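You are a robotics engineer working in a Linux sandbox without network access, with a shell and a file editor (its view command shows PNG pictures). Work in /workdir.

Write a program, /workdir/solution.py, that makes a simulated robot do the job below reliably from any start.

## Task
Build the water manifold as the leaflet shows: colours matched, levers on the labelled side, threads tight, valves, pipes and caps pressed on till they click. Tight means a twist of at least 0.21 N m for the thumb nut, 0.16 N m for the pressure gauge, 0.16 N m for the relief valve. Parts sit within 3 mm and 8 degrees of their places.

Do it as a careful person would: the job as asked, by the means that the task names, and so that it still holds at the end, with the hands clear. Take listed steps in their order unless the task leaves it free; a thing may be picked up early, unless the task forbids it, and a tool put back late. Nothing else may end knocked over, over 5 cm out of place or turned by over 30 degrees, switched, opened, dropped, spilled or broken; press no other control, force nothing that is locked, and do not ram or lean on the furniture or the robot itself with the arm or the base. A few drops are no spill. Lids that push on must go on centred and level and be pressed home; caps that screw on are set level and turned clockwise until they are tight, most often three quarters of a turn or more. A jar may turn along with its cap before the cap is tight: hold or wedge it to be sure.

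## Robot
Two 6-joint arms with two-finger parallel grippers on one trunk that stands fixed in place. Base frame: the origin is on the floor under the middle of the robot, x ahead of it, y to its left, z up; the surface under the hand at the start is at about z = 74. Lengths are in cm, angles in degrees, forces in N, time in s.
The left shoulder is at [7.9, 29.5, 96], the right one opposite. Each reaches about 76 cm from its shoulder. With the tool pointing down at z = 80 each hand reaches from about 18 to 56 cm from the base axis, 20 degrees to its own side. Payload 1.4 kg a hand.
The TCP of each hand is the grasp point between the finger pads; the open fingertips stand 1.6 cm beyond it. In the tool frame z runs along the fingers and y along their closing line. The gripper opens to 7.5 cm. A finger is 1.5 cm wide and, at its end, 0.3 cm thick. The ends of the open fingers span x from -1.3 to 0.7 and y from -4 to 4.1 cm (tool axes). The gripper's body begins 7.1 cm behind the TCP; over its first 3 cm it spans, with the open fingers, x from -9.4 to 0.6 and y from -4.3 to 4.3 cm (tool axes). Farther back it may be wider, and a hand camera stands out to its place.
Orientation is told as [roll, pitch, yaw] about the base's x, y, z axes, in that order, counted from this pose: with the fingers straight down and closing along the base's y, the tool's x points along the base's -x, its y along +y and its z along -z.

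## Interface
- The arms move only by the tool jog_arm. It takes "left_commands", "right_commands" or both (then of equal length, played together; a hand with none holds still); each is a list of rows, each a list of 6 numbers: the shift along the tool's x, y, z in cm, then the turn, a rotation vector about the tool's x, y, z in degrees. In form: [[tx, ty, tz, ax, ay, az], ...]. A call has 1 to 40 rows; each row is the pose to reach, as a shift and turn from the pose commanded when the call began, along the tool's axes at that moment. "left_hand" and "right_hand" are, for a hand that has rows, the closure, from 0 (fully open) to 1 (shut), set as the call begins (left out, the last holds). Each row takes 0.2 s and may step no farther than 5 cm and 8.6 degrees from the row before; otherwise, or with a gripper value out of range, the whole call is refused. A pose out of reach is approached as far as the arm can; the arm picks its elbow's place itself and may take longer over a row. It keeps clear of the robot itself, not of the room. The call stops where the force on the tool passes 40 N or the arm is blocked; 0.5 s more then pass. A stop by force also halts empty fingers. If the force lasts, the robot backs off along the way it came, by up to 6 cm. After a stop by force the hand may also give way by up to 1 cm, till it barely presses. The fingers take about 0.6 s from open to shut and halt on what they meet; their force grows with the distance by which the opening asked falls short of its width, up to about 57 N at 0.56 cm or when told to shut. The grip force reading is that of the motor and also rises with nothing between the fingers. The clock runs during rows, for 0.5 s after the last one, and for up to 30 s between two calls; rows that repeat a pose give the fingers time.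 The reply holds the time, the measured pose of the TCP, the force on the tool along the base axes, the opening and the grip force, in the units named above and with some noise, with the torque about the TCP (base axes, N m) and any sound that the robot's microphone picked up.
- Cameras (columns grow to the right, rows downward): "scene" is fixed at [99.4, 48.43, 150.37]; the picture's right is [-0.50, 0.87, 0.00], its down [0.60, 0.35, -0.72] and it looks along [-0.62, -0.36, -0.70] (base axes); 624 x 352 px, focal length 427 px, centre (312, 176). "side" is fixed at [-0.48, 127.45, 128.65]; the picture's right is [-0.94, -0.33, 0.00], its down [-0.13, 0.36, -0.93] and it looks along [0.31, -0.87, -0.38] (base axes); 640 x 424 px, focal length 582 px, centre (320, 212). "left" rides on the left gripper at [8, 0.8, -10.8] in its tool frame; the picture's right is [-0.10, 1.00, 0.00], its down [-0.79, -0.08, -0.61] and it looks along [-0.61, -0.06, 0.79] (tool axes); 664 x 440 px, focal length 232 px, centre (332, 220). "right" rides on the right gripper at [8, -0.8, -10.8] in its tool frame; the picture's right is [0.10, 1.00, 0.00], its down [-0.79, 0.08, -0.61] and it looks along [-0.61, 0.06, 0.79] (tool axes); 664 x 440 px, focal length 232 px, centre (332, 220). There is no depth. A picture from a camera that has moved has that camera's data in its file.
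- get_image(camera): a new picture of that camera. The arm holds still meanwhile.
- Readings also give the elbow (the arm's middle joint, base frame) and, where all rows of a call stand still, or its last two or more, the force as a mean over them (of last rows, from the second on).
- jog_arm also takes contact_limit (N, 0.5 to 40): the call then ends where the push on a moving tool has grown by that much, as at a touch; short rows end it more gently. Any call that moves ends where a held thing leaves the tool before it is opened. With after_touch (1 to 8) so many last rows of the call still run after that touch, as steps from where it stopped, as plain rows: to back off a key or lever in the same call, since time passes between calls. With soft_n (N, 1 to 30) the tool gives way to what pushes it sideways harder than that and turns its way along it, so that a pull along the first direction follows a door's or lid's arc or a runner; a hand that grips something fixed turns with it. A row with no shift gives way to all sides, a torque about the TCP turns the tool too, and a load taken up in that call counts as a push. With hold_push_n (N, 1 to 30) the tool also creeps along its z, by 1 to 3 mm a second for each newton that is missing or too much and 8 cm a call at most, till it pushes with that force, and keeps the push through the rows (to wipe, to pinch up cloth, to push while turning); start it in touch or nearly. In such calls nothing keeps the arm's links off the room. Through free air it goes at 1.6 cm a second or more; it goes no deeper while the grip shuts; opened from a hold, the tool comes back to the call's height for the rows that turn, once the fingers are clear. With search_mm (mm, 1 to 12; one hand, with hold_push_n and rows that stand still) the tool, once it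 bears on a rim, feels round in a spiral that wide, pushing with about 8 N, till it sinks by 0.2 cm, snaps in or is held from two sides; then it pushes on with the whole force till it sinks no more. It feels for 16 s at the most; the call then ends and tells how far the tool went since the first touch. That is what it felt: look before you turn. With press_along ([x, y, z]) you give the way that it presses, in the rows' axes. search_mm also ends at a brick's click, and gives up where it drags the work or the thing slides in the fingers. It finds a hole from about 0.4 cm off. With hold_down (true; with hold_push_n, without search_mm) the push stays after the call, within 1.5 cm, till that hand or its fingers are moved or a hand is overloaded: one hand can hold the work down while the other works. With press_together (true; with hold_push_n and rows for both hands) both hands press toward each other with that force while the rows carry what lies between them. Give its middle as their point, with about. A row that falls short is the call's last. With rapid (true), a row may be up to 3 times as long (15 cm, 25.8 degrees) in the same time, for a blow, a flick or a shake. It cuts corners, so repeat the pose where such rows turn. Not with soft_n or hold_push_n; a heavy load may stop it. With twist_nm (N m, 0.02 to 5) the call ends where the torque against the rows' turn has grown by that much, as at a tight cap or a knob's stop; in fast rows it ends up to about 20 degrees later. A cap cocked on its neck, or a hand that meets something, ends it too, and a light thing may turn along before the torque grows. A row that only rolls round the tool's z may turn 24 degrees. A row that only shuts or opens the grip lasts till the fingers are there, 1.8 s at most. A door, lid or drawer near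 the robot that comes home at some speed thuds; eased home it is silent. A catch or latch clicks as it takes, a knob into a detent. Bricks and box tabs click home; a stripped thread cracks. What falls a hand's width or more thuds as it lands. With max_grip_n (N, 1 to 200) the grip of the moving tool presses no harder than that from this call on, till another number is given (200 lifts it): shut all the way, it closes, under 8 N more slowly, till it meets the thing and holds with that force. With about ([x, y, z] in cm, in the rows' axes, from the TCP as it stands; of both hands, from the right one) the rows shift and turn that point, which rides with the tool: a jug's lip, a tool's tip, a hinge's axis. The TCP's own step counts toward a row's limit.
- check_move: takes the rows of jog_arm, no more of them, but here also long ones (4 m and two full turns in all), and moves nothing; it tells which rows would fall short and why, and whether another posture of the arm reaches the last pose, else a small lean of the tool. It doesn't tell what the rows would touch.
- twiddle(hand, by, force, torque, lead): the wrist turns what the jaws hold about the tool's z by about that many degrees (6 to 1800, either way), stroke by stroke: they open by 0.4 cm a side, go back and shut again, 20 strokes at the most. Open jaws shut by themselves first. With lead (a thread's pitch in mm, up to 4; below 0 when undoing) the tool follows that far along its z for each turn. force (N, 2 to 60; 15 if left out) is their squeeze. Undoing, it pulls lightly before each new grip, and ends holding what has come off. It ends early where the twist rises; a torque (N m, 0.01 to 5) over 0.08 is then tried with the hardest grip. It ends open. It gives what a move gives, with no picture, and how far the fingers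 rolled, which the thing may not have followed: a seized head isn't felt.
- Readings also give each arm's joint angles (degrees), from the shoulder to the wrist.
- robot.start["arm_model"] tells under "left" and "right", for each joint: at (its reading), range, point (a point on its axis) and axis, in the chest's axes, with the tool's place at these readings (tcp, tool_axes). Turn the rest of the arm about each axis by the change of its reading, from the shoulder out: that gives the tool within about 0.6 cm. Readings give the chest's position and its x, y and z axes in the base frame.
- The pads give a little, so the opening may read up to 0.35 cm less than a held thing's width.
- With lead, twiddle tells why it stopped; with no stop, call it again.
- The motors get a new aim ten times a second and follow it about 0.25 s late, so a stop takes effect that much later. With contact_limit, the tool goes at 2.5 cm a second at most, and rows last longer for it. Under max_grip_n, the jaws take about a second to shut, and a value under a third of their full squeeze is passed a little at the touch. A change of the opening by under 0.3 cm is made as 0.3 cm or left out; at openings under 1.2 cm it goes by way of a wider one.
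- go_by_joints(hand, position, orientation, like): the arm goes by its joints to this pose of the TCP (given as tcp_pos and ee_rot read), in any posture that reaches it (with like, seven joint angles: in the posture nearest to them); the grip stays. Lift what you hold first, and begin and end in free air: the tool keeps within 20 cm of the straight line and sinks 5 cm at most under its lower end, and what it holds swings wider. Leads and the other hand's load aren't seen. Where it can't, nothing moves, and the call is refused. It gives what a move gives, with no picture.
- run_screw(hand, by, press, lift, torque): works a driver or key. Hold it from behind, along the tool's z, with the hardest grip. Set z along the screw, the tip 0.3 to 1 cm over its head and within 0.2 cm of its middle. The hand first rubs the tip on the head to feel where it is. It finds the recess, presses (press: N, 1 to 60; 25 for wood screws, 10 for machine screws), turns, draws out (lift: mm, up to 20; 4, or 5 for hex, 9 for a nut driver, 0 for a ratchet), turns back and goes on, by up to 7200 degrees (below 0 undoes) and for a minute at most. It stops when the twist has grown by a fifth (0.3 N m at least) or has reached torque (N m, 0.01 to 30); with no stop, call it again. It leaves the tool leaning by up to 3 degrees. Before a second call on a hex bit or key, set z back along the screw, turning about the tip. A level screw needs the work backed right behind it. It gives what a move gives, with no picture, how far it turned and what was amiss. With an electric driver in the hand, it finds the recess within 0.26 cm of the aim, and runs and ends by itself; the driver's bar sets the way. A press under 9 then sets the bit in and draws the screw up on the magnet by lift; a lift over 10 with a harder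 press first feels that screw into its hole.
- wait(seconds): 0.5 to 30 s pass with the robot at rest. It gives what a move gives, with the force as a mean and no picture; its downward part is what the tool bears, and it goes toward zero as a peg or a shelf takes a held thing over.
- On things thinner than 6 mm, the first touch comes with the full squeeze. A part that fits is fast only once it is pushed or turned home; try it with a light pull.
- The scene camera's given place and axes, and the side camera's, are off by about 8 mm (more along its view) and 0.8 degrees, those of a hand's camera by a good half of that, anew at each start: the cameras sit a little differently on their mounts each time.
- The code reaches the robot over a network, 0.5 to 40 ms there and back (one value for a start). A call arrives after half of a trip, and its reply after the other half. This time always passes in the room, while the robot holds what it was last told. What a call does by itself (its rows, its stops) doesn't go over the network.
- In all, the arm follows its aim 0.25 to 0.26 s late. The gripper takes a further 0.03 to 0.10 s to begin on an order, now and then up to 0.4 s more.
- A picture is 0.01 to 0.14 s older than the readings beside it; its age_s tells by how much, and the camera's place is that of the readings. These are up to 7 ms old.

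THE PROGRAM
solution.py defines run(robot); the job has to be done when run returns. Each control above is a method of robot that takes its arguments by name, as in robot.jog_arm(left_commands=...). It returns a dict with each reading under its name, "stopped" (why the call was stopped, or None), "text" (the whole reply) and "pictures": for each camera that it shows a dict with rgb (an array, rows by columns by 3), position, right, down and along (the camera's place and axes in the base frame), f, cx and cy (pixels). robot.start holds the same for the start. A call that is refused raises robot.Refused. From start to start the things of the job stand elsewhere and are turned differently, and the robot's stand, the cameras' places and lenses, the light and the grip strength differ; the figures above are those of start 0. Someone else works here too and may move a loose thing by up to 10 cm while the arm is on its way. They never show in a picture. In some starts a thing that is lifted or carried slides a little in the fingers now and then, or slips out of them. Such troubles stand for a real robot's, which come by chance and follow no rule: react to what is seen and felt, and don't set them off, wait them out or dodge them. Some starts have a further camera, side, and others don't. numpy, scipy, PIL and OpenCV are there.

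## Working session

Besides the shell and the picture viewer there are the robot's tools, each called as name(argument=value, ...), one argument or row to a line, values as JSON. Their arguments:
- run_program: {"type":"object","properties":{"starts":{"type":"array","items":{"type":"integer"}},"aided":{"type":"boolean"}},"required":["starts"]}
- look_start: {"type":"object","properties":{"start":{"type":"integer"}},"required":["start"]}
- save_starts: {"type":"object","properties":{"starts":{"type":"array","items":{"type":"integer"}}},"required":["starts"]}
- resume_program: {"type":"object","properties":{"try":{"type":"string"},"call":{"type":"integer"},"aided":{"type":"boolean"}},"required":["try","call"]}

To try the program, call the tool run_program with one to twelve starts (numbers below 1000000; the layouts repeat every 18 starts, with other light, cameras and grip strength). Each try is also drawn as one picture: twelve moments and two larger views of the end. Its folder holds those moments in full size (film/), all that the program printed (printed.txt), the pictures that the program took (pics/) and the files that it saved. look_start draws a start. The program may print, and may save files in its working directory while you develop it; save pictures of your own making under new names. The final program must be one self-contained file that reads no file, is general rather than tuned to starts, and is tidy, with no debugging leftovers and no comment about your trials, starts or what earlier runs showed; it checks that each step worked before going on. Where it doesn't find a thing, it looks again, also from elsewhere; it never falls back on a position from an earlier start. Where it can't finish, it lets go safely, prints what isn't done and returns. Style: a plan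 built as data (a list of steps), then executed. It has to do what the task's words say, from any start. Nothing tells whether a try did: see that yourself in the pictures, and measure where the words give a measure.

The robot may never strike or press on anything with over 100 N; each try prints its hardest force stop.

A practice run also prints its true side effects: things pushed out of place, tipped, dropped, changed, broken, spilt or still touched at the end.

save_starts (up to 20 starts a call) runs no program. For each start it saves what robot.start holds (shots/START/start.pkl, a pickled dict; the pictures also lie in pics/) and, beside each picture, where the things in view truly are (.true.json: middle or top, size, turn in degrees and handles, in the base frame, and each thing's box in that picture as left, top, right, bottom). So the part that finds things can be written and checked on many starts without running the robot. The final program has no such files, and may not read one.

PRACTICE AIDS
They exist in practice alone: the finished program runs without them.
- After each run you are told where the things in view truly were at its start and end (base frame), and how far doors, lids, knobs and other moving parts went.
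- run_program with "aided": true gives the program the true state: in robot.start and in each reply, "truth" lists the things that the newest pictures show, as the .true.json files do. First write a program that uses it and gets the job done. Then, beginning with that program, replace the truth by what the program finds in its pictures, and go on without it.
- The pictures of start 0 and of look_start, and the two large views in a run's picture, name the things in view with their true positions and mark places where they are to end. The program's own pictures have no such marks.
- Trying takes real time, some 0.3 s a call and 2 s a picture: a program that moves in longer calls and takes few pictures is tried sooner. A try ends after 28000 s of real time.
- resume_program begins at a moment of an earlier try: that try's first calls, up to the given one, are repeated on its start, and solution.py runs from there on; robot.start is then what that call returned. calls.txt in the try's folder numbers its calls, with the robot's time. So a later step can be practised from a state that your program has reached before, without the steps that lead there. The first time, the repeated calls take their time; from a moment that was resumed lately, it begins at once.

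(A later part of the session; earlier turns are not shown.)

```bash
cd /workdir && ls && wc -l src/*.py && cat rec.py && cat lab.py
```

```text
__pycache__
ba.py
ba2.py
build.sh
colours.py
data.py
dev.py
drops.txt
ed.py
em.py
em2.py
geo.py
kin.py
lab.py
lagdata.py
lg
pics
py
rec.py
recal.py
resume.txt
runs
shots
show.py
sol.py
solution.py
src
start0
tmp
zs.py
   132 src/10_geometry.py
    69 src/20_solids.py
   177 src/25_parts.py
    33 src/27_colours.py
   228 src/30_vision.py
   241 src/35_detect.py
   144 src/40_arm.py
   114 src/45_scene.py
   250 src/50_motion.py
   238 src/60_world.py
   233 src/70_plan.py
   319 src/80_skills.py
   189 src/85_joints.py
   269 src/90_job.py
  2636 total
"""Recording wrapper used while developing."""
import pickle, numpy as np
class Rec:
    def __init__(s, robot):
        s.r=robot; s.Refused=robot.Refused; s.start=robot.start; s.f=open('log.pkl','wb'); s.n=0
        s.dump('start',{},robot.start)
    def dump(s,name,kw,r):
        r=dict(r)
        r['pictures']={c:{k:v for k,v in p.items() if k!='rgb'} for c,p in r.get('pictures',{}).items()}
        pickle.dump((s.n,name,kw,r),s.f); s.f.flush()
    def __getattr__(s,name):
        fn=getattr(s.r,name)
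        def call(**kw):
            s.n+=1
            try: r=fn(**kw)
            except s.Refused as e:
                pickle.dump((s.n,name,kw,{'refused':str(e),'pictures':{}}),s.f); raise
            s.dump(name,kw,r); return r
        return call
def load(d):
    out=[]
    with open(d+'/log.pkl','rb') as f:
        while True:
            try: out.append(pickle.load(f))
            except EOFError: return out
"""dev harness: logging, checkpoints, fake robot for offline planning"""
import sys,os,pickle,time,traceback
sys.path.insert(0,'/workdir')
import sol,rec
from sol import *
np.set_printoptions(precision=2,suppress=True,linewidth=190)
BYNAME={k.name:k for k in STOCK}
_LOG=[None]; ROBOT=[None]
def log(*a):
    if _LOG[0] is None: _LOG[0]=open('dbg.txt','a')
    print(f'[{ROBOT[0].n if ROBOT[0] else 0}]',*a,file=_LOG[0],flush=True)
class P(pickle.Pickler):
    def persistent_id(s,o):
        if isinstance(o,Kind): return ('kind',o.name)
        if isinstance(o,(rec.Rec,Replay)): return ('robot',)
class U(pickle.Unpickler):
    def persistent_load(s,p): return BYNAME[p[1]] if p[0]=='kind' else ROBOT[0]
def save(obj,name): P(open(name,'wb')).dump(obj)
def load(name):
    r=U(open(name,'rb')).load()
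    if isinstance(r,tuple) and hasattr(r[1],'scene'):
        for k,v in r[1].shunned.items(): v[:]=[x for x in v if isinstance(x,tuple)]
        for a in r[1].arms:
            if a.palette and len(a.palette.table)<COLOURS:
                t=a.palette.table; a.palette.table=np.vstack([t,np.maximum(t[BRASS],t[[BLACK,BRIGHT]].max(0)//2)])
    return r
def checkpoint(state,tag=''):
    save((ROBOT[0].n,state),f'ck_{ROBOT[0].n}.pkl'); log('checkpoint',tag)
def begin(robot):
    """wraps the robot; gives the saved state when resumed"""
    ROBOT[0]=rec.Rec(robot)
    if robot.start['time']>0:
        n,state=load(open('/workdir/resume.txt').read().strip()); ROBOT[0].n=n
        return ROBOT[0],state
    return ROBOT[0],None
class Fake:
    """a robot that stands still, for offline planning"""
    def __init__(s,start=0): s.start=pickle.load(open(f'/workdir/shots/{start}/start.pkl','rb'))
    def wait(s,**k): return s.start
    def get_image(s,camera): return s.start
def tw(a,b):
    d=twist_between(a,b); return np.r_[d[:3]/DEG,d[3:]]
def debug(shot,bodies,p,tag='',half=4.5):
    import show,cv2
    if ROBOT[0] is None: return
    im=np.hstack([show.zoom(shot,[],p,half,300),show.zoom(shot,bodies,p,half,300)])
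    cv2.putText(im,tag,(50,14),0,.5,(0,255,255),1); cv2.imwrite(f'z_{ROBOT[0].n:04d}.png',im[:,:,::-1])
LAST={}; FORCE={}; PLATE0=[None]
def heard(r): return ' '.join(l for l in r['text'].split('\n') if l.startswith('heard'))
def log_force(arm,F,r):
    FORCE[arm.side]=F; LAST[0]=r
    if r.get('time',0)>CAP_S[0]: raise TimeUp()
    if ROBOT[0] and (r.get('stopped') and 'twist' not in r['stopped'] or heard(r) and 'snap' not in heard(r)): log('   !!',arm.side,r.get('stopped'),heard(r),F)
def force(arm): return 'F'+str(FORCE[arm.side].round(0))
def truth(arm,kind=None):
    """true places of things of the held kind that are near the tool, from the plate's middle"""
    kind=kind or (arm.held and arm.held.kind); T=LAST[0].get('truth') or []
    for t in T:
        if 'plate' in t['name']: PLATE0[0]=np.array([*t['centre'][:2],74])
    if not kind or PLATE0[0] is None: return ''
    c=[t for t in T if t['name']==kind.name and size(np.array(t['centre'])-arm.told[:3,3])<12]
    if not c: return ''
    t=min(c,key=lambda t:size(np.array(t['centre'])-arm.told[:3,3]))
    return 'T(%.1f %.1f %.1f t%d y%d)'%(*(np.array(t['centre'])-PLATE0[0])[:2],t['foot_top_z'][0]-74,t['tilt'],t['yaw'])
def log_plan(costs,hops,n):
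    if hops>1: log('  plan failed: start',np.isfinite(costs[0]).sum((1,2)),'goal',np.isfinite(costs[1]).sum((1,2)),'stops',len(costs)-2,'checked',n)
def lean(T): return round(np.degrees(np.arccos(-T[2,2].clip(-1,1)))*np.sign(T[2,0]))
def carry_text(c): return f"{c.arm.side[0]} w{c.grasp.width} {lean(c.start@c.grasp.frame)}>{lean(c.end@c.grasp.frame)}"+(' SHOVE' if c.shove else '')+('' if c.final else f" stop{c.end[:2,3].round()}{'u' if c.end[2,2]>.9 else ''}")
def log_carry(fitting,part,c): log(' carry',part.kind.name,part.centre,round(part.frame[2,2],2),carry_text(c))
T0=time.time()
def rss():
    import resource; return resource.getrusage(resource.RUSAGE_SELF).ru_maxrss//1024
def log_step(job,fitting):
    if ROBOT[0]: checkpoint(job,f'== {fitting.name} sim {LAST[0]["time"] if LAST else 0}')
def log_trouble(fitting,t): log('TROUBLE',fitting and fitting.name,t,'' if isinstance(t,Trouble) else traceback.format_exc())
def log_survey(job,shots):
    log('survey',len(shots),'missing',[k.name for k in job.scene.missing()],'trays',{k:tw(job.scene.plate,v)[2:5] for k,v in job.scene.trays.items()})
def true_part(part):
    c=[t for t in LAST[0].get('truth') or [] if t['name']==part.kind.name]
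    if not c: return ''
    t=min(c,key=lambda t:size(np.array(t['centre'])-part.centre)); return f"TRUE {t['centre']} tilt {t['tilt']}"
DROP=[0]; RNG=np.random.default_rng(os.getpid())
def debug_drop(arm):
    if not DROP[0]: return
    DROP[0]-=1; tool=shifted(arm.tool,Z*RNG.uniform(1,5))
    for a in RNG.permutation([-75,-60,-45,-30,45,60]):
        t=tool@pose(rotation=about(Y,a*DEG)); t=shifted(t,Z*(3 if abs(a)>50 else 1)); j=arm.solve(t)
        if arm.chain.margin(j)>3*DEG and arm.gap_at(j,arm.scene.obstacles(arm.held))>1: arm.travel(t); break
    log(' DROP',arm.held.kind.name,arm.load[:3,3],'tilt',round(np.degrees(np.arccos(arm.load[2,2].clip(-1,1)))))
    arm.play([arm.command]*2,arm.width+1.5); arm.check(arm.play([arm.command]*3,0.0))
class TimeUp(BaseException): pass
CAP_S=[3000]
for _n in 'true_part debug_drop log tw debug heard log_force force truth log_plan log_carry log_step log_trouble log_survey'.split(): setattr(sol,_n,globals()[_n])
def replay_shot(run,n,arm):
    """the Shot that arm.look() gave at call n of a recorded run"""
    import dev
    for m,cam,p,last in dev.shots(run):
        if m==n:
            p=dict(p); p['rgb']=dev.rgb(p)
            class R:
                def wait(s,**k): return last
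                def get_image(s,camera): return {'pictures':{camera:p}}
            arm.robot=R(); arm.joints=None; sh=arm.look(); return sh,p.get('truth')
def main(robot,steps=None,only=None):
    """like sol.run, but resumable"""
    robot,job=begin(robot)
    try:
        try:
            if job is None: job=Job(robot); job.prepare(); checkpoint(job,f'prepared real {time.time()-T0:.0f} cpu {time.process_time():.0f}')
            if os.getcwd().split('start')[-1] in open('/workdir/drops.txt').read().split():
                CAP_S[0]=2400; job.labels=list(LABELLED); steps=0
                for k,kind in enumerate([NUT,CAP,GAUGE,NUT,CAP,SPACER,CAP,VALVES['red'],PIPES['blue'],CAP]):
                    DROP[0]=1; f=Fitting(f'drop {k} {kind.name}',kind,'plate',0,PLATE_TOP,Loose(1.0,0.6))
                    for _ in range(5):
                        try:
                            log_step(job,f); spot=free_spots(job.arms,job.scene,Part(kind,np.eye(4)))[k%4]; goal=pose(spot)
                            p=job.loose_part(kind,pose(job.scene.plate[:3,3]+40*X) if DROP[0] else goal) 
                            if not DROP[0]: p=min([q for q in job.scene.parts if q.kind is kind],key=lambda q:q.frame[2,2]-2*q.unsure)
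                            c=job.fetch(f,p,goal); set_down(c.arm,c.end); c.arm.look(); log(' PUT',true_part(p)); break
                        except FAULTS as t: log_trouble(f,t); job.tidy_up()
            for step in PLAN[:steps]: job.do([f for f in step if only is None or f.name in only])
        except Trouble as t: log('GIVING UP',t)
        job.finish(); checkpoint(job,f'END real {time.time()-T0:.0f} cpu {time.process_time():.0f} sim {LAST[0]["time"]} rss {rss()} done {len(job.done)}')
    except TimeUp: log('TIME UP')
    except Exception: log('CRASH',traceback.format_exc())
class Replay:
    """feeds a recorded run's replies back, from call n on"""
    class Refused(Exception): pass
    def __init__(s,run,n=0):
        import dev
        s.L={x[0]:x for x in rec.load(run)}; s.n=n; s.pics={(m,c):p for m,c,p,l in dev.shots(run)}
        s.start=s.L[0][3]
    def __getattr__(s,name):
        if name.startswith('__'): raise AttributeError(name)
        def call(**kw):
            import dev
            s.n+=1; n,nm,k,r=s.L[s.n]; assert nm==name,(n,nm,name)
            if name=='get_image': r=dict(r); c=kw['camera']; p=dict(s.pics[n,c]); p['rgb']=dev.rgb(p); r['pictures']={c:p}
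            return r
        return call
def offline(run,ck=None):
    """a Job (or None) wired to a replay of a run; logs go to stdout"""
    run=run if '/' in run else __import__('glob').glob('/workdir/runs/'+run)[0]
    ROBOT[0]=Replay(run,ck or 0); _LOG[0]=sys.stdout; os.makedirs('/workdir/tmp/off',exist_ok=True); run=os.path.abspath(run)
    job=load(f'{run}/ck_{ck}.pkl')[1] if ck else None
    os.chdir('/workdir/tmp/off'); os.system('rm -f z_*.png'); return job
```

```bash
cd /workdir && cat src/80_skills.py
```

```text
# ---------------------------------------------------------------- picking up and putting down

PINCH = np.array([PAD_MIDDLE, 0, FINGERTIP - 0.7])


class Gone(Trouble):
    """A part is not where it was thought to be."""


def standoff(arm, tool, width, least):
    """The lowest pose above this one, and at least so far above it, that is well clear of everything."""
    obstacles, heights = arm.scene.obstacles(arm.held), least + np.arange(-2.1, 9, 0.7)
    poses = shifted(tool, arm.scene.way_up(tool) * heights[:, None])
    gaps = [arm.gap_at(each, obstacles, width) if arm.chain.margin(each) > 2 * DEG else -9 for each in arm.solve(poses)]
    return poses[np.argmax(np.minimum(gaps, CLEAR) - 0.5 * (heights < least - 0.1) * (least + 3 - heights))]


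def opening_for(arm, span, tool, part):
    """An opening that leaves about as much room beside a part as beside its neighbours."""
    margins, obstacles = np.array([0.25, 0.4, 0.6, 0.9, 1.3]), arm.scene.obstacles(part)
    widths = np.minimum(span + 2 * margins, OPEN)
    gaps = [room(arm, tool, width, obstacles, 4.0) for width in widths]
    return widths[np.argmax(np.minimum(gaps, margins) + 0.1 * margins)]


def headroom(part, tool):
    """How far the tool must rise from a grasp for its fingertips to be over the part."""
    return apply(part.frame, part.kind.skin)[:, 2].max() + 0.6 - apply(tool, Z * FINGERTIP)[2]


def reach_down(arm, part, grasp):
    """Looks at a part closely and puts the open fingers round it."""
    scene, name = arm.scene, part.kind.name
    above = headroom(part, part.frame @ grasp.frame)
    arm.travel(standoff(arm, part.frame @ grasp.frame, OPEN, above + 2.0), OPEN)
    shots = [arm.look()]
    seen = track(shots, scene, part)
    if seen is None:
        shots = [arm.look_at(part.centre, 20)]
        seen = track(shots, scene, part)
        arm.travel(standoff(arm, part.frame @ grasp.frame, OPEN, above + 2.0))
    debug(shots[-1], [part.body], part.centre, 'hover')
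    if seen is False:
        raise Gone(f"the {name} is not where it was")
    if not part.mounted and second_thought(shots[-1], scene, part):
        raise Trouble(f"the {name} looks different from near")
    for other in scene.parts:
        if other is not part and not other.mounted and size(other.centre - part.centre) < 12:
            track(shots, scene, other, 1.0)
    width = opening_for(arm, grasp.span, part.frame @ grasp.frame, part)
    hover = shifted(part.frame @ grasp.frame, above * scene.way_up(part.frame @ grasp.frame))
    arm.check(arm.line(hover, width=width))
    arm.settle(hover, 0.12, 0.3)
    shots.append(arm.look())
    if not (track(shots, scene, part, 0.5, 0.4 if seen else 0.6) or seen and track(shots[1:], scene, part) is not False):
        raise Gone(f"the {name} is not where it was")
    tool = part.frame @ grasp.frame
    arm.check(arm.shift(tool[:3, 3] - arm.tool[:3, 3], 0.7))
    arm.settle(tool, 0.08, 0.08, 8)
    log('  down', tw(arm.tool, tool), 'open', round(width, 2), force(arm))
    if size(twist_between(arm.tool, tool)[3:] / [0.4, 0.4, 0.7 if part.kind in (SPACER, CAP) else 0.4]) > 1:
        raise Trouble(f"the fingers do not get down to the {name}")


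def take_hold(arm, part, grasp):
    """Shuts the fingers on the part that is between them."""
    tool = part.frame @ grasp.frame
    arm.play([arm.command] * 3, 0.0)
    log('  shut', arm.width, grasp.width, tw(arm.tool, tool))
    if abs(arm.width - grasp.width) > 0.5:
        raise Trouble(f"the fingers did not shut on the {part.kind.name} as they should")
    slip = twist_between(pose(PINCH), inverse(arm.tool) @ tool @ pose(PINCH)) * [0, 1, 0, 1, 0, 1]
    arm.held, arm.held_width = part, arm.width
    arm.hold = nudged(pose(PINCH), slip) @ pose(-PINCH) @ inverse(grasp.frame)


def sight_held(arm, shot):
    """Corrects the pose of the held part in the hand, in case it has slid."""
    view, kind = copy.copy(shot), arm.held.kind
    view.camera = arm.lens

    def fit_from(hold, slide):
        spread = np.diag([0.8 * DEG, 10 * slide * DEG, 0.8 * DEG, slide, 0.04, slide]) ** 2
        spread[:3, :3] += np.outer(hold[:3, 2], hold[:3, 2]) * ((6 if kind in VALVES.values() else 1) * DEG) ** 2
        return refine([view], kind.solids, hold, carried(spread, PINCH, hold[:3, 3]), (), (6, 4, 2.5, 1.5))

    shifts = lattice(0.2, 7)[:, [0, 2, 1]]
    holds = swing(about(Y, np.arange(-40, 41, 5) * DEG), PINCH) @ arm.hold
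    scores = np.array([likeness(view, kind, hold, view.open, shifts)[0] for hold in holds])
    scores -= 0.1 * dot(shifts, shifts) + 0.1 * abs(np.linspace(-1, 1, len(holds)))[:, None]
    best, shift = np.unravel_index(scores.argmax(), scores.shape)
    slid = turn_lever(view, kind, shifted(holds[best], shifts[shift]), view.open)
    fit, other = fit_from(arm.hold, 0.1), fit_from(slid, 0.25)
    log('  held', fit.hits, round(fit.share, 2), tw(arm.hold, fit.frame), '| other', other.hits, tw(arm.hold, other.frame), arm.width)
    swung = size(twist_between(arm.hold, other.frame)[:2])
    if other.hits > (1.3 + 2 * swung * kind.squat) * fit.hits + 5 and other.share > 0.5:
        fit = other
    debug(view, [(kind.solids, fit.frame)], apply(fit.frame, kind.middle), 'held') if fit is other or fit.share < .5 else 0
    if fit.share > 0.25:
        arm.hold = fit.frame


def lift(arm):
    """Raises the held part clear of what it stood on, and out from under the robot's beam."""
    under = BEAM_FRONT + 1.5 - apply(inverse(arm.scene.trunk) @ arm.load, arm.held.kind.skin)[:, 0].min()
    up = 2.5 * arm.scene.way_up(arm.tool)
    arm.check(arm.shift(up + max(under - up[0], 0) * X, 0.6))
    arm.check(arm.line(standoff(arm, arm.tool, arm.width, 2.1), 1.0))
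    sight_held(arm, arm.look())


class Descent:
    """Lets a held part down to its seat under a light push, told by how far the command leads the soft arm."""

    def __init__(self, arm, seat, rise):
        self.arm, self.seat, self.rise, self.free = arm, seat, rise, arm.lead + 0.5
        self.sag, self.felt_about = np.nan_to_num(arm.chain.backward(arm.command) - arm.joints), False

    @property
    def height(self):
        return self.arm.load[2, 3] - self.seat[2, 3]

    @property
    def aside(self):
        return size((self.arm.load - self.seat)[:2, 3])

    @property
    def push(self):
        return self.arm.lead - self.free

    def approach(self):
        """Goes down till the part touches or enters its mate."""
        for _ in range(10):
            before = self.height
            self.step(np.zeros(3), -0.3)
            if self.height > self.rise + 0.1 and self.height < before - 0.1:
                self.free = self.arm.lead
                self.sag = np.nan_to_num(self.arm.chain.backward(self.arm.command) - self.arm.joints)
            if self.push > 0.5 or self.height < self.rise - 0.1:
                break

    def step(self, offset, up, hop=()):
        """Moves towards an offset from the seat's axis and up by so much, by way of the heights of a hop."""
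        arm = self.arm
        miss = twist_between(arm.load, shifted(self.seat, offset))
        aim = shifted(arm.command, [*np.clip(0.8 * miss[3:5], -0.25, 0.25), up])
        arm.check(arm.play([shifted(aim, height * Z) for height in (*hop, 0)]))
        log('    step', offset[:2], tw(self.seat, arm.load), 'push', round(self.push, 2), force(arm), truth(arm))

    def feel_in(self, entry, hop, push=0.7):
        """Sets the part down at place after place along a spiral till it sinks in. Gives whether it did."""
        for angle in np.sqrt(4 * math.pi * np.r_[0, 0, 0, np.arange(46)]):
            if self.height < self.rise - entry or self.aside > 0.7:
                break
            self.felt_about = angle > 0
            offset = 0.085 * angle / (2 * math.pi) * np.array([math.cos(angle), math.sin(angle), 0])
            self.step(offset, max(self.push - push, -0.4), hop if angle else ())
        return self.height < self.rise - entry

    def is_in(self, proud):
        """Whether the part stands upright in its mate, and has not tipped in the fingers or slid down beside it."""
        if self.felt_about and not self.arm.held.kind.squat:
            sight_held(self.arm, self.arm.look())
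        log('    is in?', tw(self.seat, self.arm.load))
        return self.aside < 0.6 and -0.5 < self.height < proud and self.arm.load[2, 2] > math.cos(9 * DEG)

    def sink(self, push):
        """Lets the part down as far as it goes, without pressing it sideways."""
        for _ in range(14):
            arm, before = self.arm, self.height
            aside = (arm.told - arm.command)[:2, 3]
            arm.check(arm.shift([*0.5 * aside, self.push - min(max(before, 0) + 0.6, push)], 0.5))
            log('    sink', tw(self.seat, arm.load), 'push', round(self.push, 2), force(arm), truth(arm))
            if before - self.height < 0.06 and size(aside) < 0.3:
                break


def let_go(arm):
    """Takes the push off, opens the fingers and lifts them clear."""
    part, width = arm.held, arm.width
    arm.relax()
    part.frame, arm.held = part.frame if arm.emptied else arm.load, None
    span = max(width, 0 if part.kind is BAR else 2 * abs(apply(arm.hold, part.kind.skin)[:, 1]).max())
    arm.play([arm.command] * 2, opening_for(arm, span, arm.tool, part))
    arm.check(arm.shift(Z * (headroom(part, arm.tool) + 1.0), 0.8))


def set_down(arm, place):
    """Puts the held part down on the table."""
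    part = arm.held
    arm.travel(standoff(arm, place @ inverse(arm.hold), arm.width, 2.1))
    sight_held(arm, arm.look())
    arm.check(arm.line(shifted(place, 0.9 * Z) @ inverse(arm.hold)))
    arm.settle(shifted(place, 0.9 * Z) @ inverse(arm.hold), 0.2, 0.25, 8)
    descent = Descent(arm, place, 0.0)
    descent.approach()
    descent.sink(0.5)
    let_go(arm)
    part.frame = shifted(place, (part.frame - place)[:3, 3] * [1, 1, 0])
    part.unsure = bool(part.kind.squat and unsteady(part.kind, place))


def examine(arm, part):
    """Looks at a part that may have tumbled from three sides, to tell which way up it lies."""
    scene = arm.scene
    outward = unit((part.centre - apply(arm.calibration.foot, arm.chain.points[0])) * [1, 1, 0])
    shots = [arm.look_at(part.centre, 17, unit(about(Z, aside * DEG) @ outward - Z)) for aside in (-80, 0, 80)]
    scene.forget(part)
    found = find_parts(shots, scene, {part.kind: 1}, part.centre + lattice(2.0, 1), tumbled=True)
    for shot in shots: debug(shot, [each.body for each in found], part.centre, 'examine', 3)
    if not found:
        raise Gone(f"the {part.kind.name} is not where it was")
    part.frame, part.unsure = found[0].frame, False
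    log('  examined', part.kind.name, part.centre, 'tilt', round(np.degrees(np.arccos(part.frame[2, 2].clip(-1, 1)))), true_part(part))
    scene.parts.append(part)


# ---------------------------------------------------------------- the mounting plate and what is on it

def sight_mount(arm, shot, skip=None):
    """Fits the plate, with all that is mounted on it, to a picture."""
    scene = arm.scene
    solids = PLATE + STUDS + [Solid(apply(inverse(scene.plate) @ part.frame, solid.corners), solid.colour)
                              for part in scene.parts if part.mounted and part not in (skip, arm.held)
                              for solid in part.kind.solids]
    spread = carried(9 * arm.calibration.uncertainty(shot.told[0], shot.camera), shot.origin, scene.plate[:3, 3])
    others = [(arm.held.kind.solids, shot.camera @ inverse(arm.lens) @ arm.hold)] if arm.held else []
    others += [skip.body] if skip else []
    return refine([shot], solids, scene.plate, spread + spreads(0.1, 0.1, 0.1, 0.1), others, (8, 5, 3, 2, 1.5), 4.0)


def find_plate(arm):
    """Looks for the plate afresh, as it may have been moved."""
    scene = arm.scene
    for along in ((0.4, 0, -1), (0.3, -0.5, -1), (0.3, 0.5, -1)):
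        shot = arm.look_at(scene.plate[:3, 3], 30, unit(np.array(along)))
        for guess in (scene.plate, search_plate(shot)):
            if guess is not None:
                others = [(part.kind.solids, guess @ inverse(scene.plate) @ part.frame)
                          for part in scene.parts if part.mounted]
                fit = refine([shot], PLATE, guess, spreads(0.3, 3, 0.7, 0.15), others, (8, 5, 3, 2, 1.5), 4.0)
                log('  plate', fit.hits, round(fit.share, 2), tw(scene.plate, fit.frame))
                if fit.hits > 30 and fit.share > 0.55:
                    scene.move_plate(pose([*fit.frame[:2, 3], TABLE], about(Z, heading(fit.frame))))
                    return
    raise Trouble("the mounting plate is not to be seen")


def present(arm, place, rise):
    """Brings the held part right over its mate. The place is told in the plate's axes. Gives the seat's pose."""
    scene = arm.scene
    for fresh in (False, True):
        if fresh:
            find_plate(arm)
        arm.travel(standoff(arm, shifted(scene.plate @ place, Z * rise) @ inverse(arm.hold), arm.width, 2.1))
        for close in (False, True):
            shot = arm.look()
            sight_held(arm, shot)
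            fit = sight_mount(arm, shot)
            seat = fit.frame @ place
            log('  mount', fit.hits, fit.total, tw(scene.plate @ place, seat))
            debug(shot, [(PLATE + STUDS, fit.frame), (arm.held.kind.solids, arm.load)] + [(p.kind.solids, fit.frame @ inverse(arm.scene.plate) @ p.frame) for p in arm.scene.parts if p.mounted], shifted(seat, Z * rise)[:3, 3], 'mount') if close else 0
            if not fresh and (fit.share < 0.4 < fit.total / 100 or size((seat - scene.plate @ place)[:2, 3]) > 0.6):
                break
            tool = shifted(seat, Z * (rise + 0.9)) @ inverse(arm.hold)
            if not close:
                arm.check(arm.line(tool, 1.0))
            arm.settle(tool, 0.06 if close else 0.15, 0.25)
        else:
            return seat


def looks_right(miss):
    return size(miss[3:]) < 0.33 and size(miss[:2]) < 7 * DEG and abs(miss[2]) < 6 * DEG


def inspect(arm, part, place, fast):
    """Measures a part that was just let go on its mate. Gives its twist from its place, or None if it is not there.

    It takes a second look, from another side, where the first one is poor or goes against what was felt.
    """
    scene, kind, miss = arm.scene, part.kind, None
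    for again in (False, True):
        shot = arm.look_at(part.centre, 16, unit(np.array([0.7, 0, -1]))) if again else arm.look()
        mount = sight_mount(arm, shot, part)
        shot.camera = scene.plate @ inverse(mount.frame) @ shot.camera
        seat = scene.plate @ place
        spread = spreads(0.3, 0.3, 0.1, 0.3) if kind is BAR else spreads(2, 6 if kind.keyed else 0.01, 0.06, 0.3)
        mask = clear_view(shot, scene, part)
        fits = [refine([shot], kind.solids, turn_lever(shot, kind, shifted(seat, up * Z), mask), spread,
                       scene.bodies(part), (4, 2.5, 1.5)) for up in (0, 0.5, 1.0)]
        fit = max(fits, key=lambda each: each.hits * (1.15 if fast and each is fits[0] else 1))
        log('  inspect', [each.hits for each in fits], fit.total, tw(seat, fit.frame), 'mount', mount.hits, mount.total, truth(arm, kind))
        debug(shot, [(kind.solids, fit.frame)], part.centre, 'inspect')
        if fit.hits > 12 and fit.share > 0.4:
            part.frame, miss = fit.frame, twist_between(seat, fit.frame)
            if looks_right(miss) or not fast:
                break
    return miss


def read_labels(arm, bar):
    """The colours of the labels under the bar's ports."""
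    patch = np.c_[tuple(combinations([-1.3], np.linspace(-1, 1, 7), [1.5, 1.7, 1.9]))]
    odds = np.zeros((len(PORTS), len(LABELLED)))
    for aside in (0, 0.4, -0.4):
        shot = arm.look_at(bar.centre, 19, unit(bar.frame[:3, :3] @ [1, aside, -0.9]))
        shot.camera = arm.scene.plate @ inverse(sight_mount(arm, shot).frame) @ shot.camera
        for k, port in enumerate(PORTS):
            points = apply(bar.frame, patch + Y * port)
            odds[k] += [np.mean(shot.odds_at(colour, shot.project(points)) * shot.shows(points))
                        for colour in LABELLED.values()]
        ports, colours = linear_sum_assignment(-odds)
        log('  labels', odds.round(1).tolist())
        if np.sort(odds[ports, colours])[1] > 0.5:
            return [list(LABELLED)[colour] for colour in colours]
    raise Trouble("the labels on the bar cannot be read")
```

```bash
cd /workdir && cat src/90_job.py
```

```text
# ---------------------------------------------------------------- the job

@dataclass(eq=False)
class Fitting:
    """One part of the leaflet: what goes on what, how far along it and how high over its foot, and how it holds.

    Where the kind is given by colour, the label at the port decides.
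    """
    name: str
    kind: object
    base: str
    along: float
    height: float
    joint: Loose
    port: int = None


ENDS = [("inlet", 1), ("far", -1)]
SLEEVE_ON_STUD, BAR_ON_STUDS = Loose(rise=4.7, entry=0.6), Loose(rise=2.5, entry=0.6)
NUT_THREAD = Threaded(rise=2.08, entry=0.6, pitch=0.125, turns=6, twist=0.21, pace=8 * DEG)
STUB_THREAD = Threaded(rise=1.2, entry=0.3, pitch=0.2, turns=3, twist=0.16, pace=5 * DEG)
VALVE_FIT, CAP_FIT = Snapped(rise=1.5, entry=0.35), Snapped(rise=1.35, entry=0.35)
PIPE_FIT = Socketed(rise=1.55, entry=0.5)

# The leaflet's steps in their order. The fittings within one step may be done in any order.
PLAN = [
    [Fitting(f"spacer at the {end} end", SPACER, "plate", k * STUD_SPAN, PLATE_TOP, SLEEVE_ON_STUD) for end, k in ENDS],
    [Fitting("bar", BAR, "plate", 0, PLATE_TOP + SPACER.height, BAR_ON_STUDS)],
    [Fitting(f"thumb nut at the {end} end", NUT, "plate", k * STUD_SPAN, PLATE_TOP + SPACER.height + TAB, NUT_THREAD)
     for end, k in ENDS],
    [Fitting("pressure gauge", GAUGE, "bar", STUB_SPAN, BAR_TOP, STUB_THREAD)],
    [Fitting("relief valve", RELIEF, "bar", -STUB_SPAN, BAR_TOP, STUB_THREAD)],
    [Fitting(f"valve {k + 1}", VALVES, "bar", along, BAR_TOP, VALVE_FIT, k) for k, along in enumerate(PORTS)],
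    [Fitting(f"pipe {k + 1}", PIPES, f"valve {k + 1}", 0, 3.45, PIPE_FIT, k) for k in range(len(PORTS))],
    [Fitting(f"cap {k + 1}", CAP, f"pipe {k + 1}", 0, 5.55, CAP_FIT) for k in range(len(PORTS))],
]
ROUNDS, TRIES = 3, 4
FAULTS = (Trouble, ValueError, IndexError)


class Job:
    """Carries the plan out, and keeps track of what is where."""

    def __init__(self, robot):
        self.scene = Scene()
        self.arms = [Arm(robot, side, self.scene) for side in ("left", "right")]
        self.random = np.random.default_rng(0)
        self.labels, self.tumbled, self.lost_at = None, False, None
        self.parts, self.done, self.fast, self.shunned = {}, set(), set(), {}

    def use(self, arm):
        """Makes room for one arm."""
        for other in self.arms:
            if other is not arm:
                park(other)
        return arm

    def nearer_arm(self, point):
        return min(self.arms, key=lambda arm: size(apply(arm.calibration.foot, arm.chain.points[0]) - point))

    def prepare(self):
        """Calibrates both arms and finds the parts."""
        for arm in self.arms:
            calibrate(self.use(arm), self.scene)
        place_trunk(self.arms, self.scene)
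        for _ in range(2):
            if self.scene.missing():
                self.survey(table_places(self.scene))

    def survey(self, places):
        """Looks over some places of the table: drops the parts that have gone from there and finds the missing ones."""
        scene, shots = self.scene, []
        scene.surveyed = False
        for arm in self.arms:
            own = places[arm.sign * (places[:, 1] - scene.plate[1, 3]) > -3]
            if len(own) > 0.15 * len(places):
                own = scan(self.use(arm), scene, own, self.random)
                if arm.sign not in scene.trays and (tray := search_tray(own, scene, arm.sign)) is not None:
                    scene.trays[arm.sign] = tray
                shots += own
        if shots and not scene.leaflet_seen and (foot := search_leaflet(shots, scene)) is not None:
            scene.leaflet, scene.leaflet_seen = leaflet_at(foot, 1.2), True
        for part in scene.parts:
            views = [] if part.mounted else best_shots(shots, part.centre, 2)
            if views and size(views[0].origin - part.centre) < 36:
                if all(track([view], scene, part, 1.0) is False for view in views):
                    log('  stale', part.kind.name, part.centre)
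                    scene.forget(part)
        if shots and scene.missing():
            scene.parts += find_parts(shots, scene, scene.missing(), places, self.tumbled)
        scene.surveyed = True
        log_survey(self, shots)

    def loose_part(self, kind, goal, rank=0):
        """The loose part of a kind that is nearest to its goal, or the next by rank. Looks for one if none is known."""
        scene, places = self.scene, table_places(self.scene)
        for radius in (13, np.inf, np.inf, None):
            parts = [part for part in scene.parts if part.kind is kind and not part.mounted]
            if self.lost_at is None and parts:
                return sorted(parts, key=lambda part: size(part.centre - goal[:3, 3]))[rank % len(parts)]
            if radius is None:
                raise Trouble(f"no {kind.name} is to be seen")
            if self.lost_at is not None:
                places, self.lost_at = places[np.linalg.norm((places - self.lost_at)[:, :2], axis=1) < radius], None
            self.survey(places)
            self.tumbled |= kind in scene.missing()
            places = table_places(scene)

    def kind_for(self, fitting):
        if fitting.port is None:
            return fitting.kind
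        if self.labels is None:
            bar = self.parts["bar"]
            self.labels = read_labels(self.use(self.nearer_arm(bar.centre)), bar)
        return fitting.kind[self.labels[fitting.port]]

    def place_for(self, fitting):
        """Where a fitting's part is to sit, upright, in the plate's axes."""
        base = np.eye(4) if fitting.base == "plate" else inverse(self.scene.plate) @ self.parts[fitting.base].frame
        mouth = apply(base, (0, fitting.along, fitting.height + fitting.joint.rise))
        return pose(mouth - Z * fitting.joint.rise, about(Z, heading(base)))

    def fetch(self, fitting, part, goal):
        """Takes a part in a grasp that serves at its goal, setting it down and taking it anew as often as needed."""
        shunned = self.shunned.setdefault(fitting.name, [])
        for _ in range(7):
            try:
                if part.unsure:
                    examine(self.use(self.nearer_arm(part.centre)), part)
                if not part.mounted:
                    self.scene.ground(part)
                carry = plan_carry(self.arms, self.scene, part, goal, fitting.joint, shunned)
                log_carry(fitting, part, carry)
                arm = self.use(carry.arm)
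                turned_anew = part.mounted and not part.kind.keyed
                part.frame = pose(part.frame[:3, 3], carry.end[:3, :3]) if turned_anew else carry.start
                shunned.append((arm, 0, part.frame @ carry.grasp.frame))
                reach_down(arm, part, carry.grasp)
            except (Gone, HemmedIn):
                if part.mounted:
                    find_plate(arm)
                if not part.mounted or len(shunned) > 2 and fitting.name not in self.fast:
                    self.lose(part, part.centre)
                raise
            if carry.shove:
                self.lose(part, part.centre)
                arm.check(arm.shift((carry.end - carry.start)[:3, 3], 0.5))
                raise Trouble(f"the {part.kind.name} had to be pushed into the open first")
            take_hold(arm, part, carry.grasp)
            shunned.pop()
            if not part.mounted:
                lift(arm)
                debug_drop(arm)
            if carry.final:
                shunned.append((arm, 1, carry.end @ carry.grasp.frame))
                return carry
            set_down(arm, carry.end)
        raise Trouble(f"the {part.kind.name} does not get nearer to its place")

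    def fit(self, fitting, attempt):
        """Fetches a fitting's part, puts it on its mate, makes it fast and checks it."""
        scene, joint = self.scene, fitting.joint
        goal = self.place_for(fitting)
        part = self.parts.get(fitting.name) or self.loose_part(self.kind_for(fitting), scene.plate @ goal, attempt // 2)
        carry = self.fetch(fitting, part, scene.plate @ goal)
        arm, place, fresh = carry.arm, inverse(scene.plate) @ carry.end, not part.mounted
        if fresh:
            part.clicked = False
            descent = self.enter(arm, place, joint)
            part.frame, part.mounted, self.parts[fitting.name] = arm.load, True, part
        else:
            arm.line(pose(arm.load[:3, 3], carry.end[:3, :3]) @ inverse(arm.hold), twist_nm=0.4)
            descent = Descent(arm, pose([*arm.load[:2, 3], carry.end[2, 3]], carry.end[:3, :3]), joint.rise)
            descent.sink(0.8)
        fast = joint.fasten(arm, descent, fresh)
        let_go(arm)
        self.judge(fitting, part, place, fast, inspect(arm, part, place, fast))

    def judge(self, fitting, part, place, fast, miss):
        """Counts a fitting as done if it felt fast and looks right, or if it has felt fast twice."""
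        if miss is None and not (fast and fitting.joint.felt):
            self.lose(part, part.centre)
            raise Trouble(f"the {part.kind.name} is not on its place")
        right = miss is None or looks_right(miss)
        if not (fast and (right or fitting.name in self.fast) or right and not fitting.joint.felt):
            self.fast |= {fitting.name} if fast else set()
            raise Trouble(f"the {part.kind.name} is not home yet")
        seat = self.scene.plate @ place
        part.frame = seat if miss is None else nudged(seat, miss * [0, 0, 1, 1, 1, 0])
        self.done.add(fitting.name)

    def enter(self, arm, place, joint):
        """Brings the held part to its mate and feels it in."""
        for _ in range(3):
            descent = Descent(arm, present(arm, place, joint.rise), joint.rise)
            descent.approach()
            if descent.feel_in(joint.entry, joint.hop):
                descent.sink(0.8)
                if descent.is_in(joint.proud):
                    return descent
            arm.check(arm.shift(Z * (joint.rise + 3 - descent.height), 1.0))
        raise Trouble(f"the {arm.held.kind.name} does not find its way in")

    def lose(self, part, near):
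        """Notes that a part has to be looked for."""
        self.scene.forget(part)
        self.parts = {name: other for name, other in self.parts.items() if other is not part}
        self.fast &= set(self.parts)
        self.lost_at = near

    def recover(self):
        """Brings the hands back to being empty and clear, whatever has gone wrong."""
        for arm in self.arms:
            if arm.held and arm.held.mounted:
                let_go(arm)
            elif arm.emptied:
                self.lose(arm.held, arm.tool[:3, 3])
                arm.held, self.tumbled = None, True
            elif arm.held:
                part = arm.held
                arm.shift(3 * self.scene.way_up(arm.tool), 1.0)
                set_down(arm, plan_stop(self.arms, self.scene, arm))
                part.unsure |= self.tumbled and part.kind.squat
            if arm.gap_at(arm.joints, self.scene.obstacles(), OPEN) < CLEAR or arm.width < 1:
                arm.relax(min(arm.width + 1, OPEN))
                arm.shift(5 * self.scene.way_up(arm.tool), 1.0)

    def do(self, step):
        """Does the fittings of one step; one that keeps failing is tried again after the others."""
        for _, fitting, attempt in itertools.product(range(ROUNDS), step, range(TRIES)):
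            if fitting.name not in self.done:
                try:
                    log_step(self, fitting)
                    self.fit(fitting, attempt)
                except FAULTS as trouble:
                    print(f"{fitting.name}: {trouble}")
                    log_trouble(fitting, trouble)
                    self.tidy_up()
        if any(fitting.name not in self.done for fitting in step):
            raise Trouble("a step failed again and again")

    def tidy_up(self):
        for _ in range(3):
            try:
                return self.recover()
            except FAULTS as trouble:
                print(f"while clearing the hands: {trouble}")
                log_trouble(None, trouble)

    def finish(self):
        self.tidy_up()
        for arm in self.arms:
            try:
                park(arm)
            except FAULTS as trouble:
                print(trouble)


def run(robot):
    job = Job(robot)
    try:
        job.prepare()
        for step in PLAN:
            job.do(step)
    except FAULTS as trouble:
        print(f"Giving up: {trouble}")
    job.finish()
    left = [fitting.name for step in PLAN for fitting in step if fitting.name not in job.done]
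    print(f"Not done: {', '.join(left)}" if left else "The manifold is built.")
```

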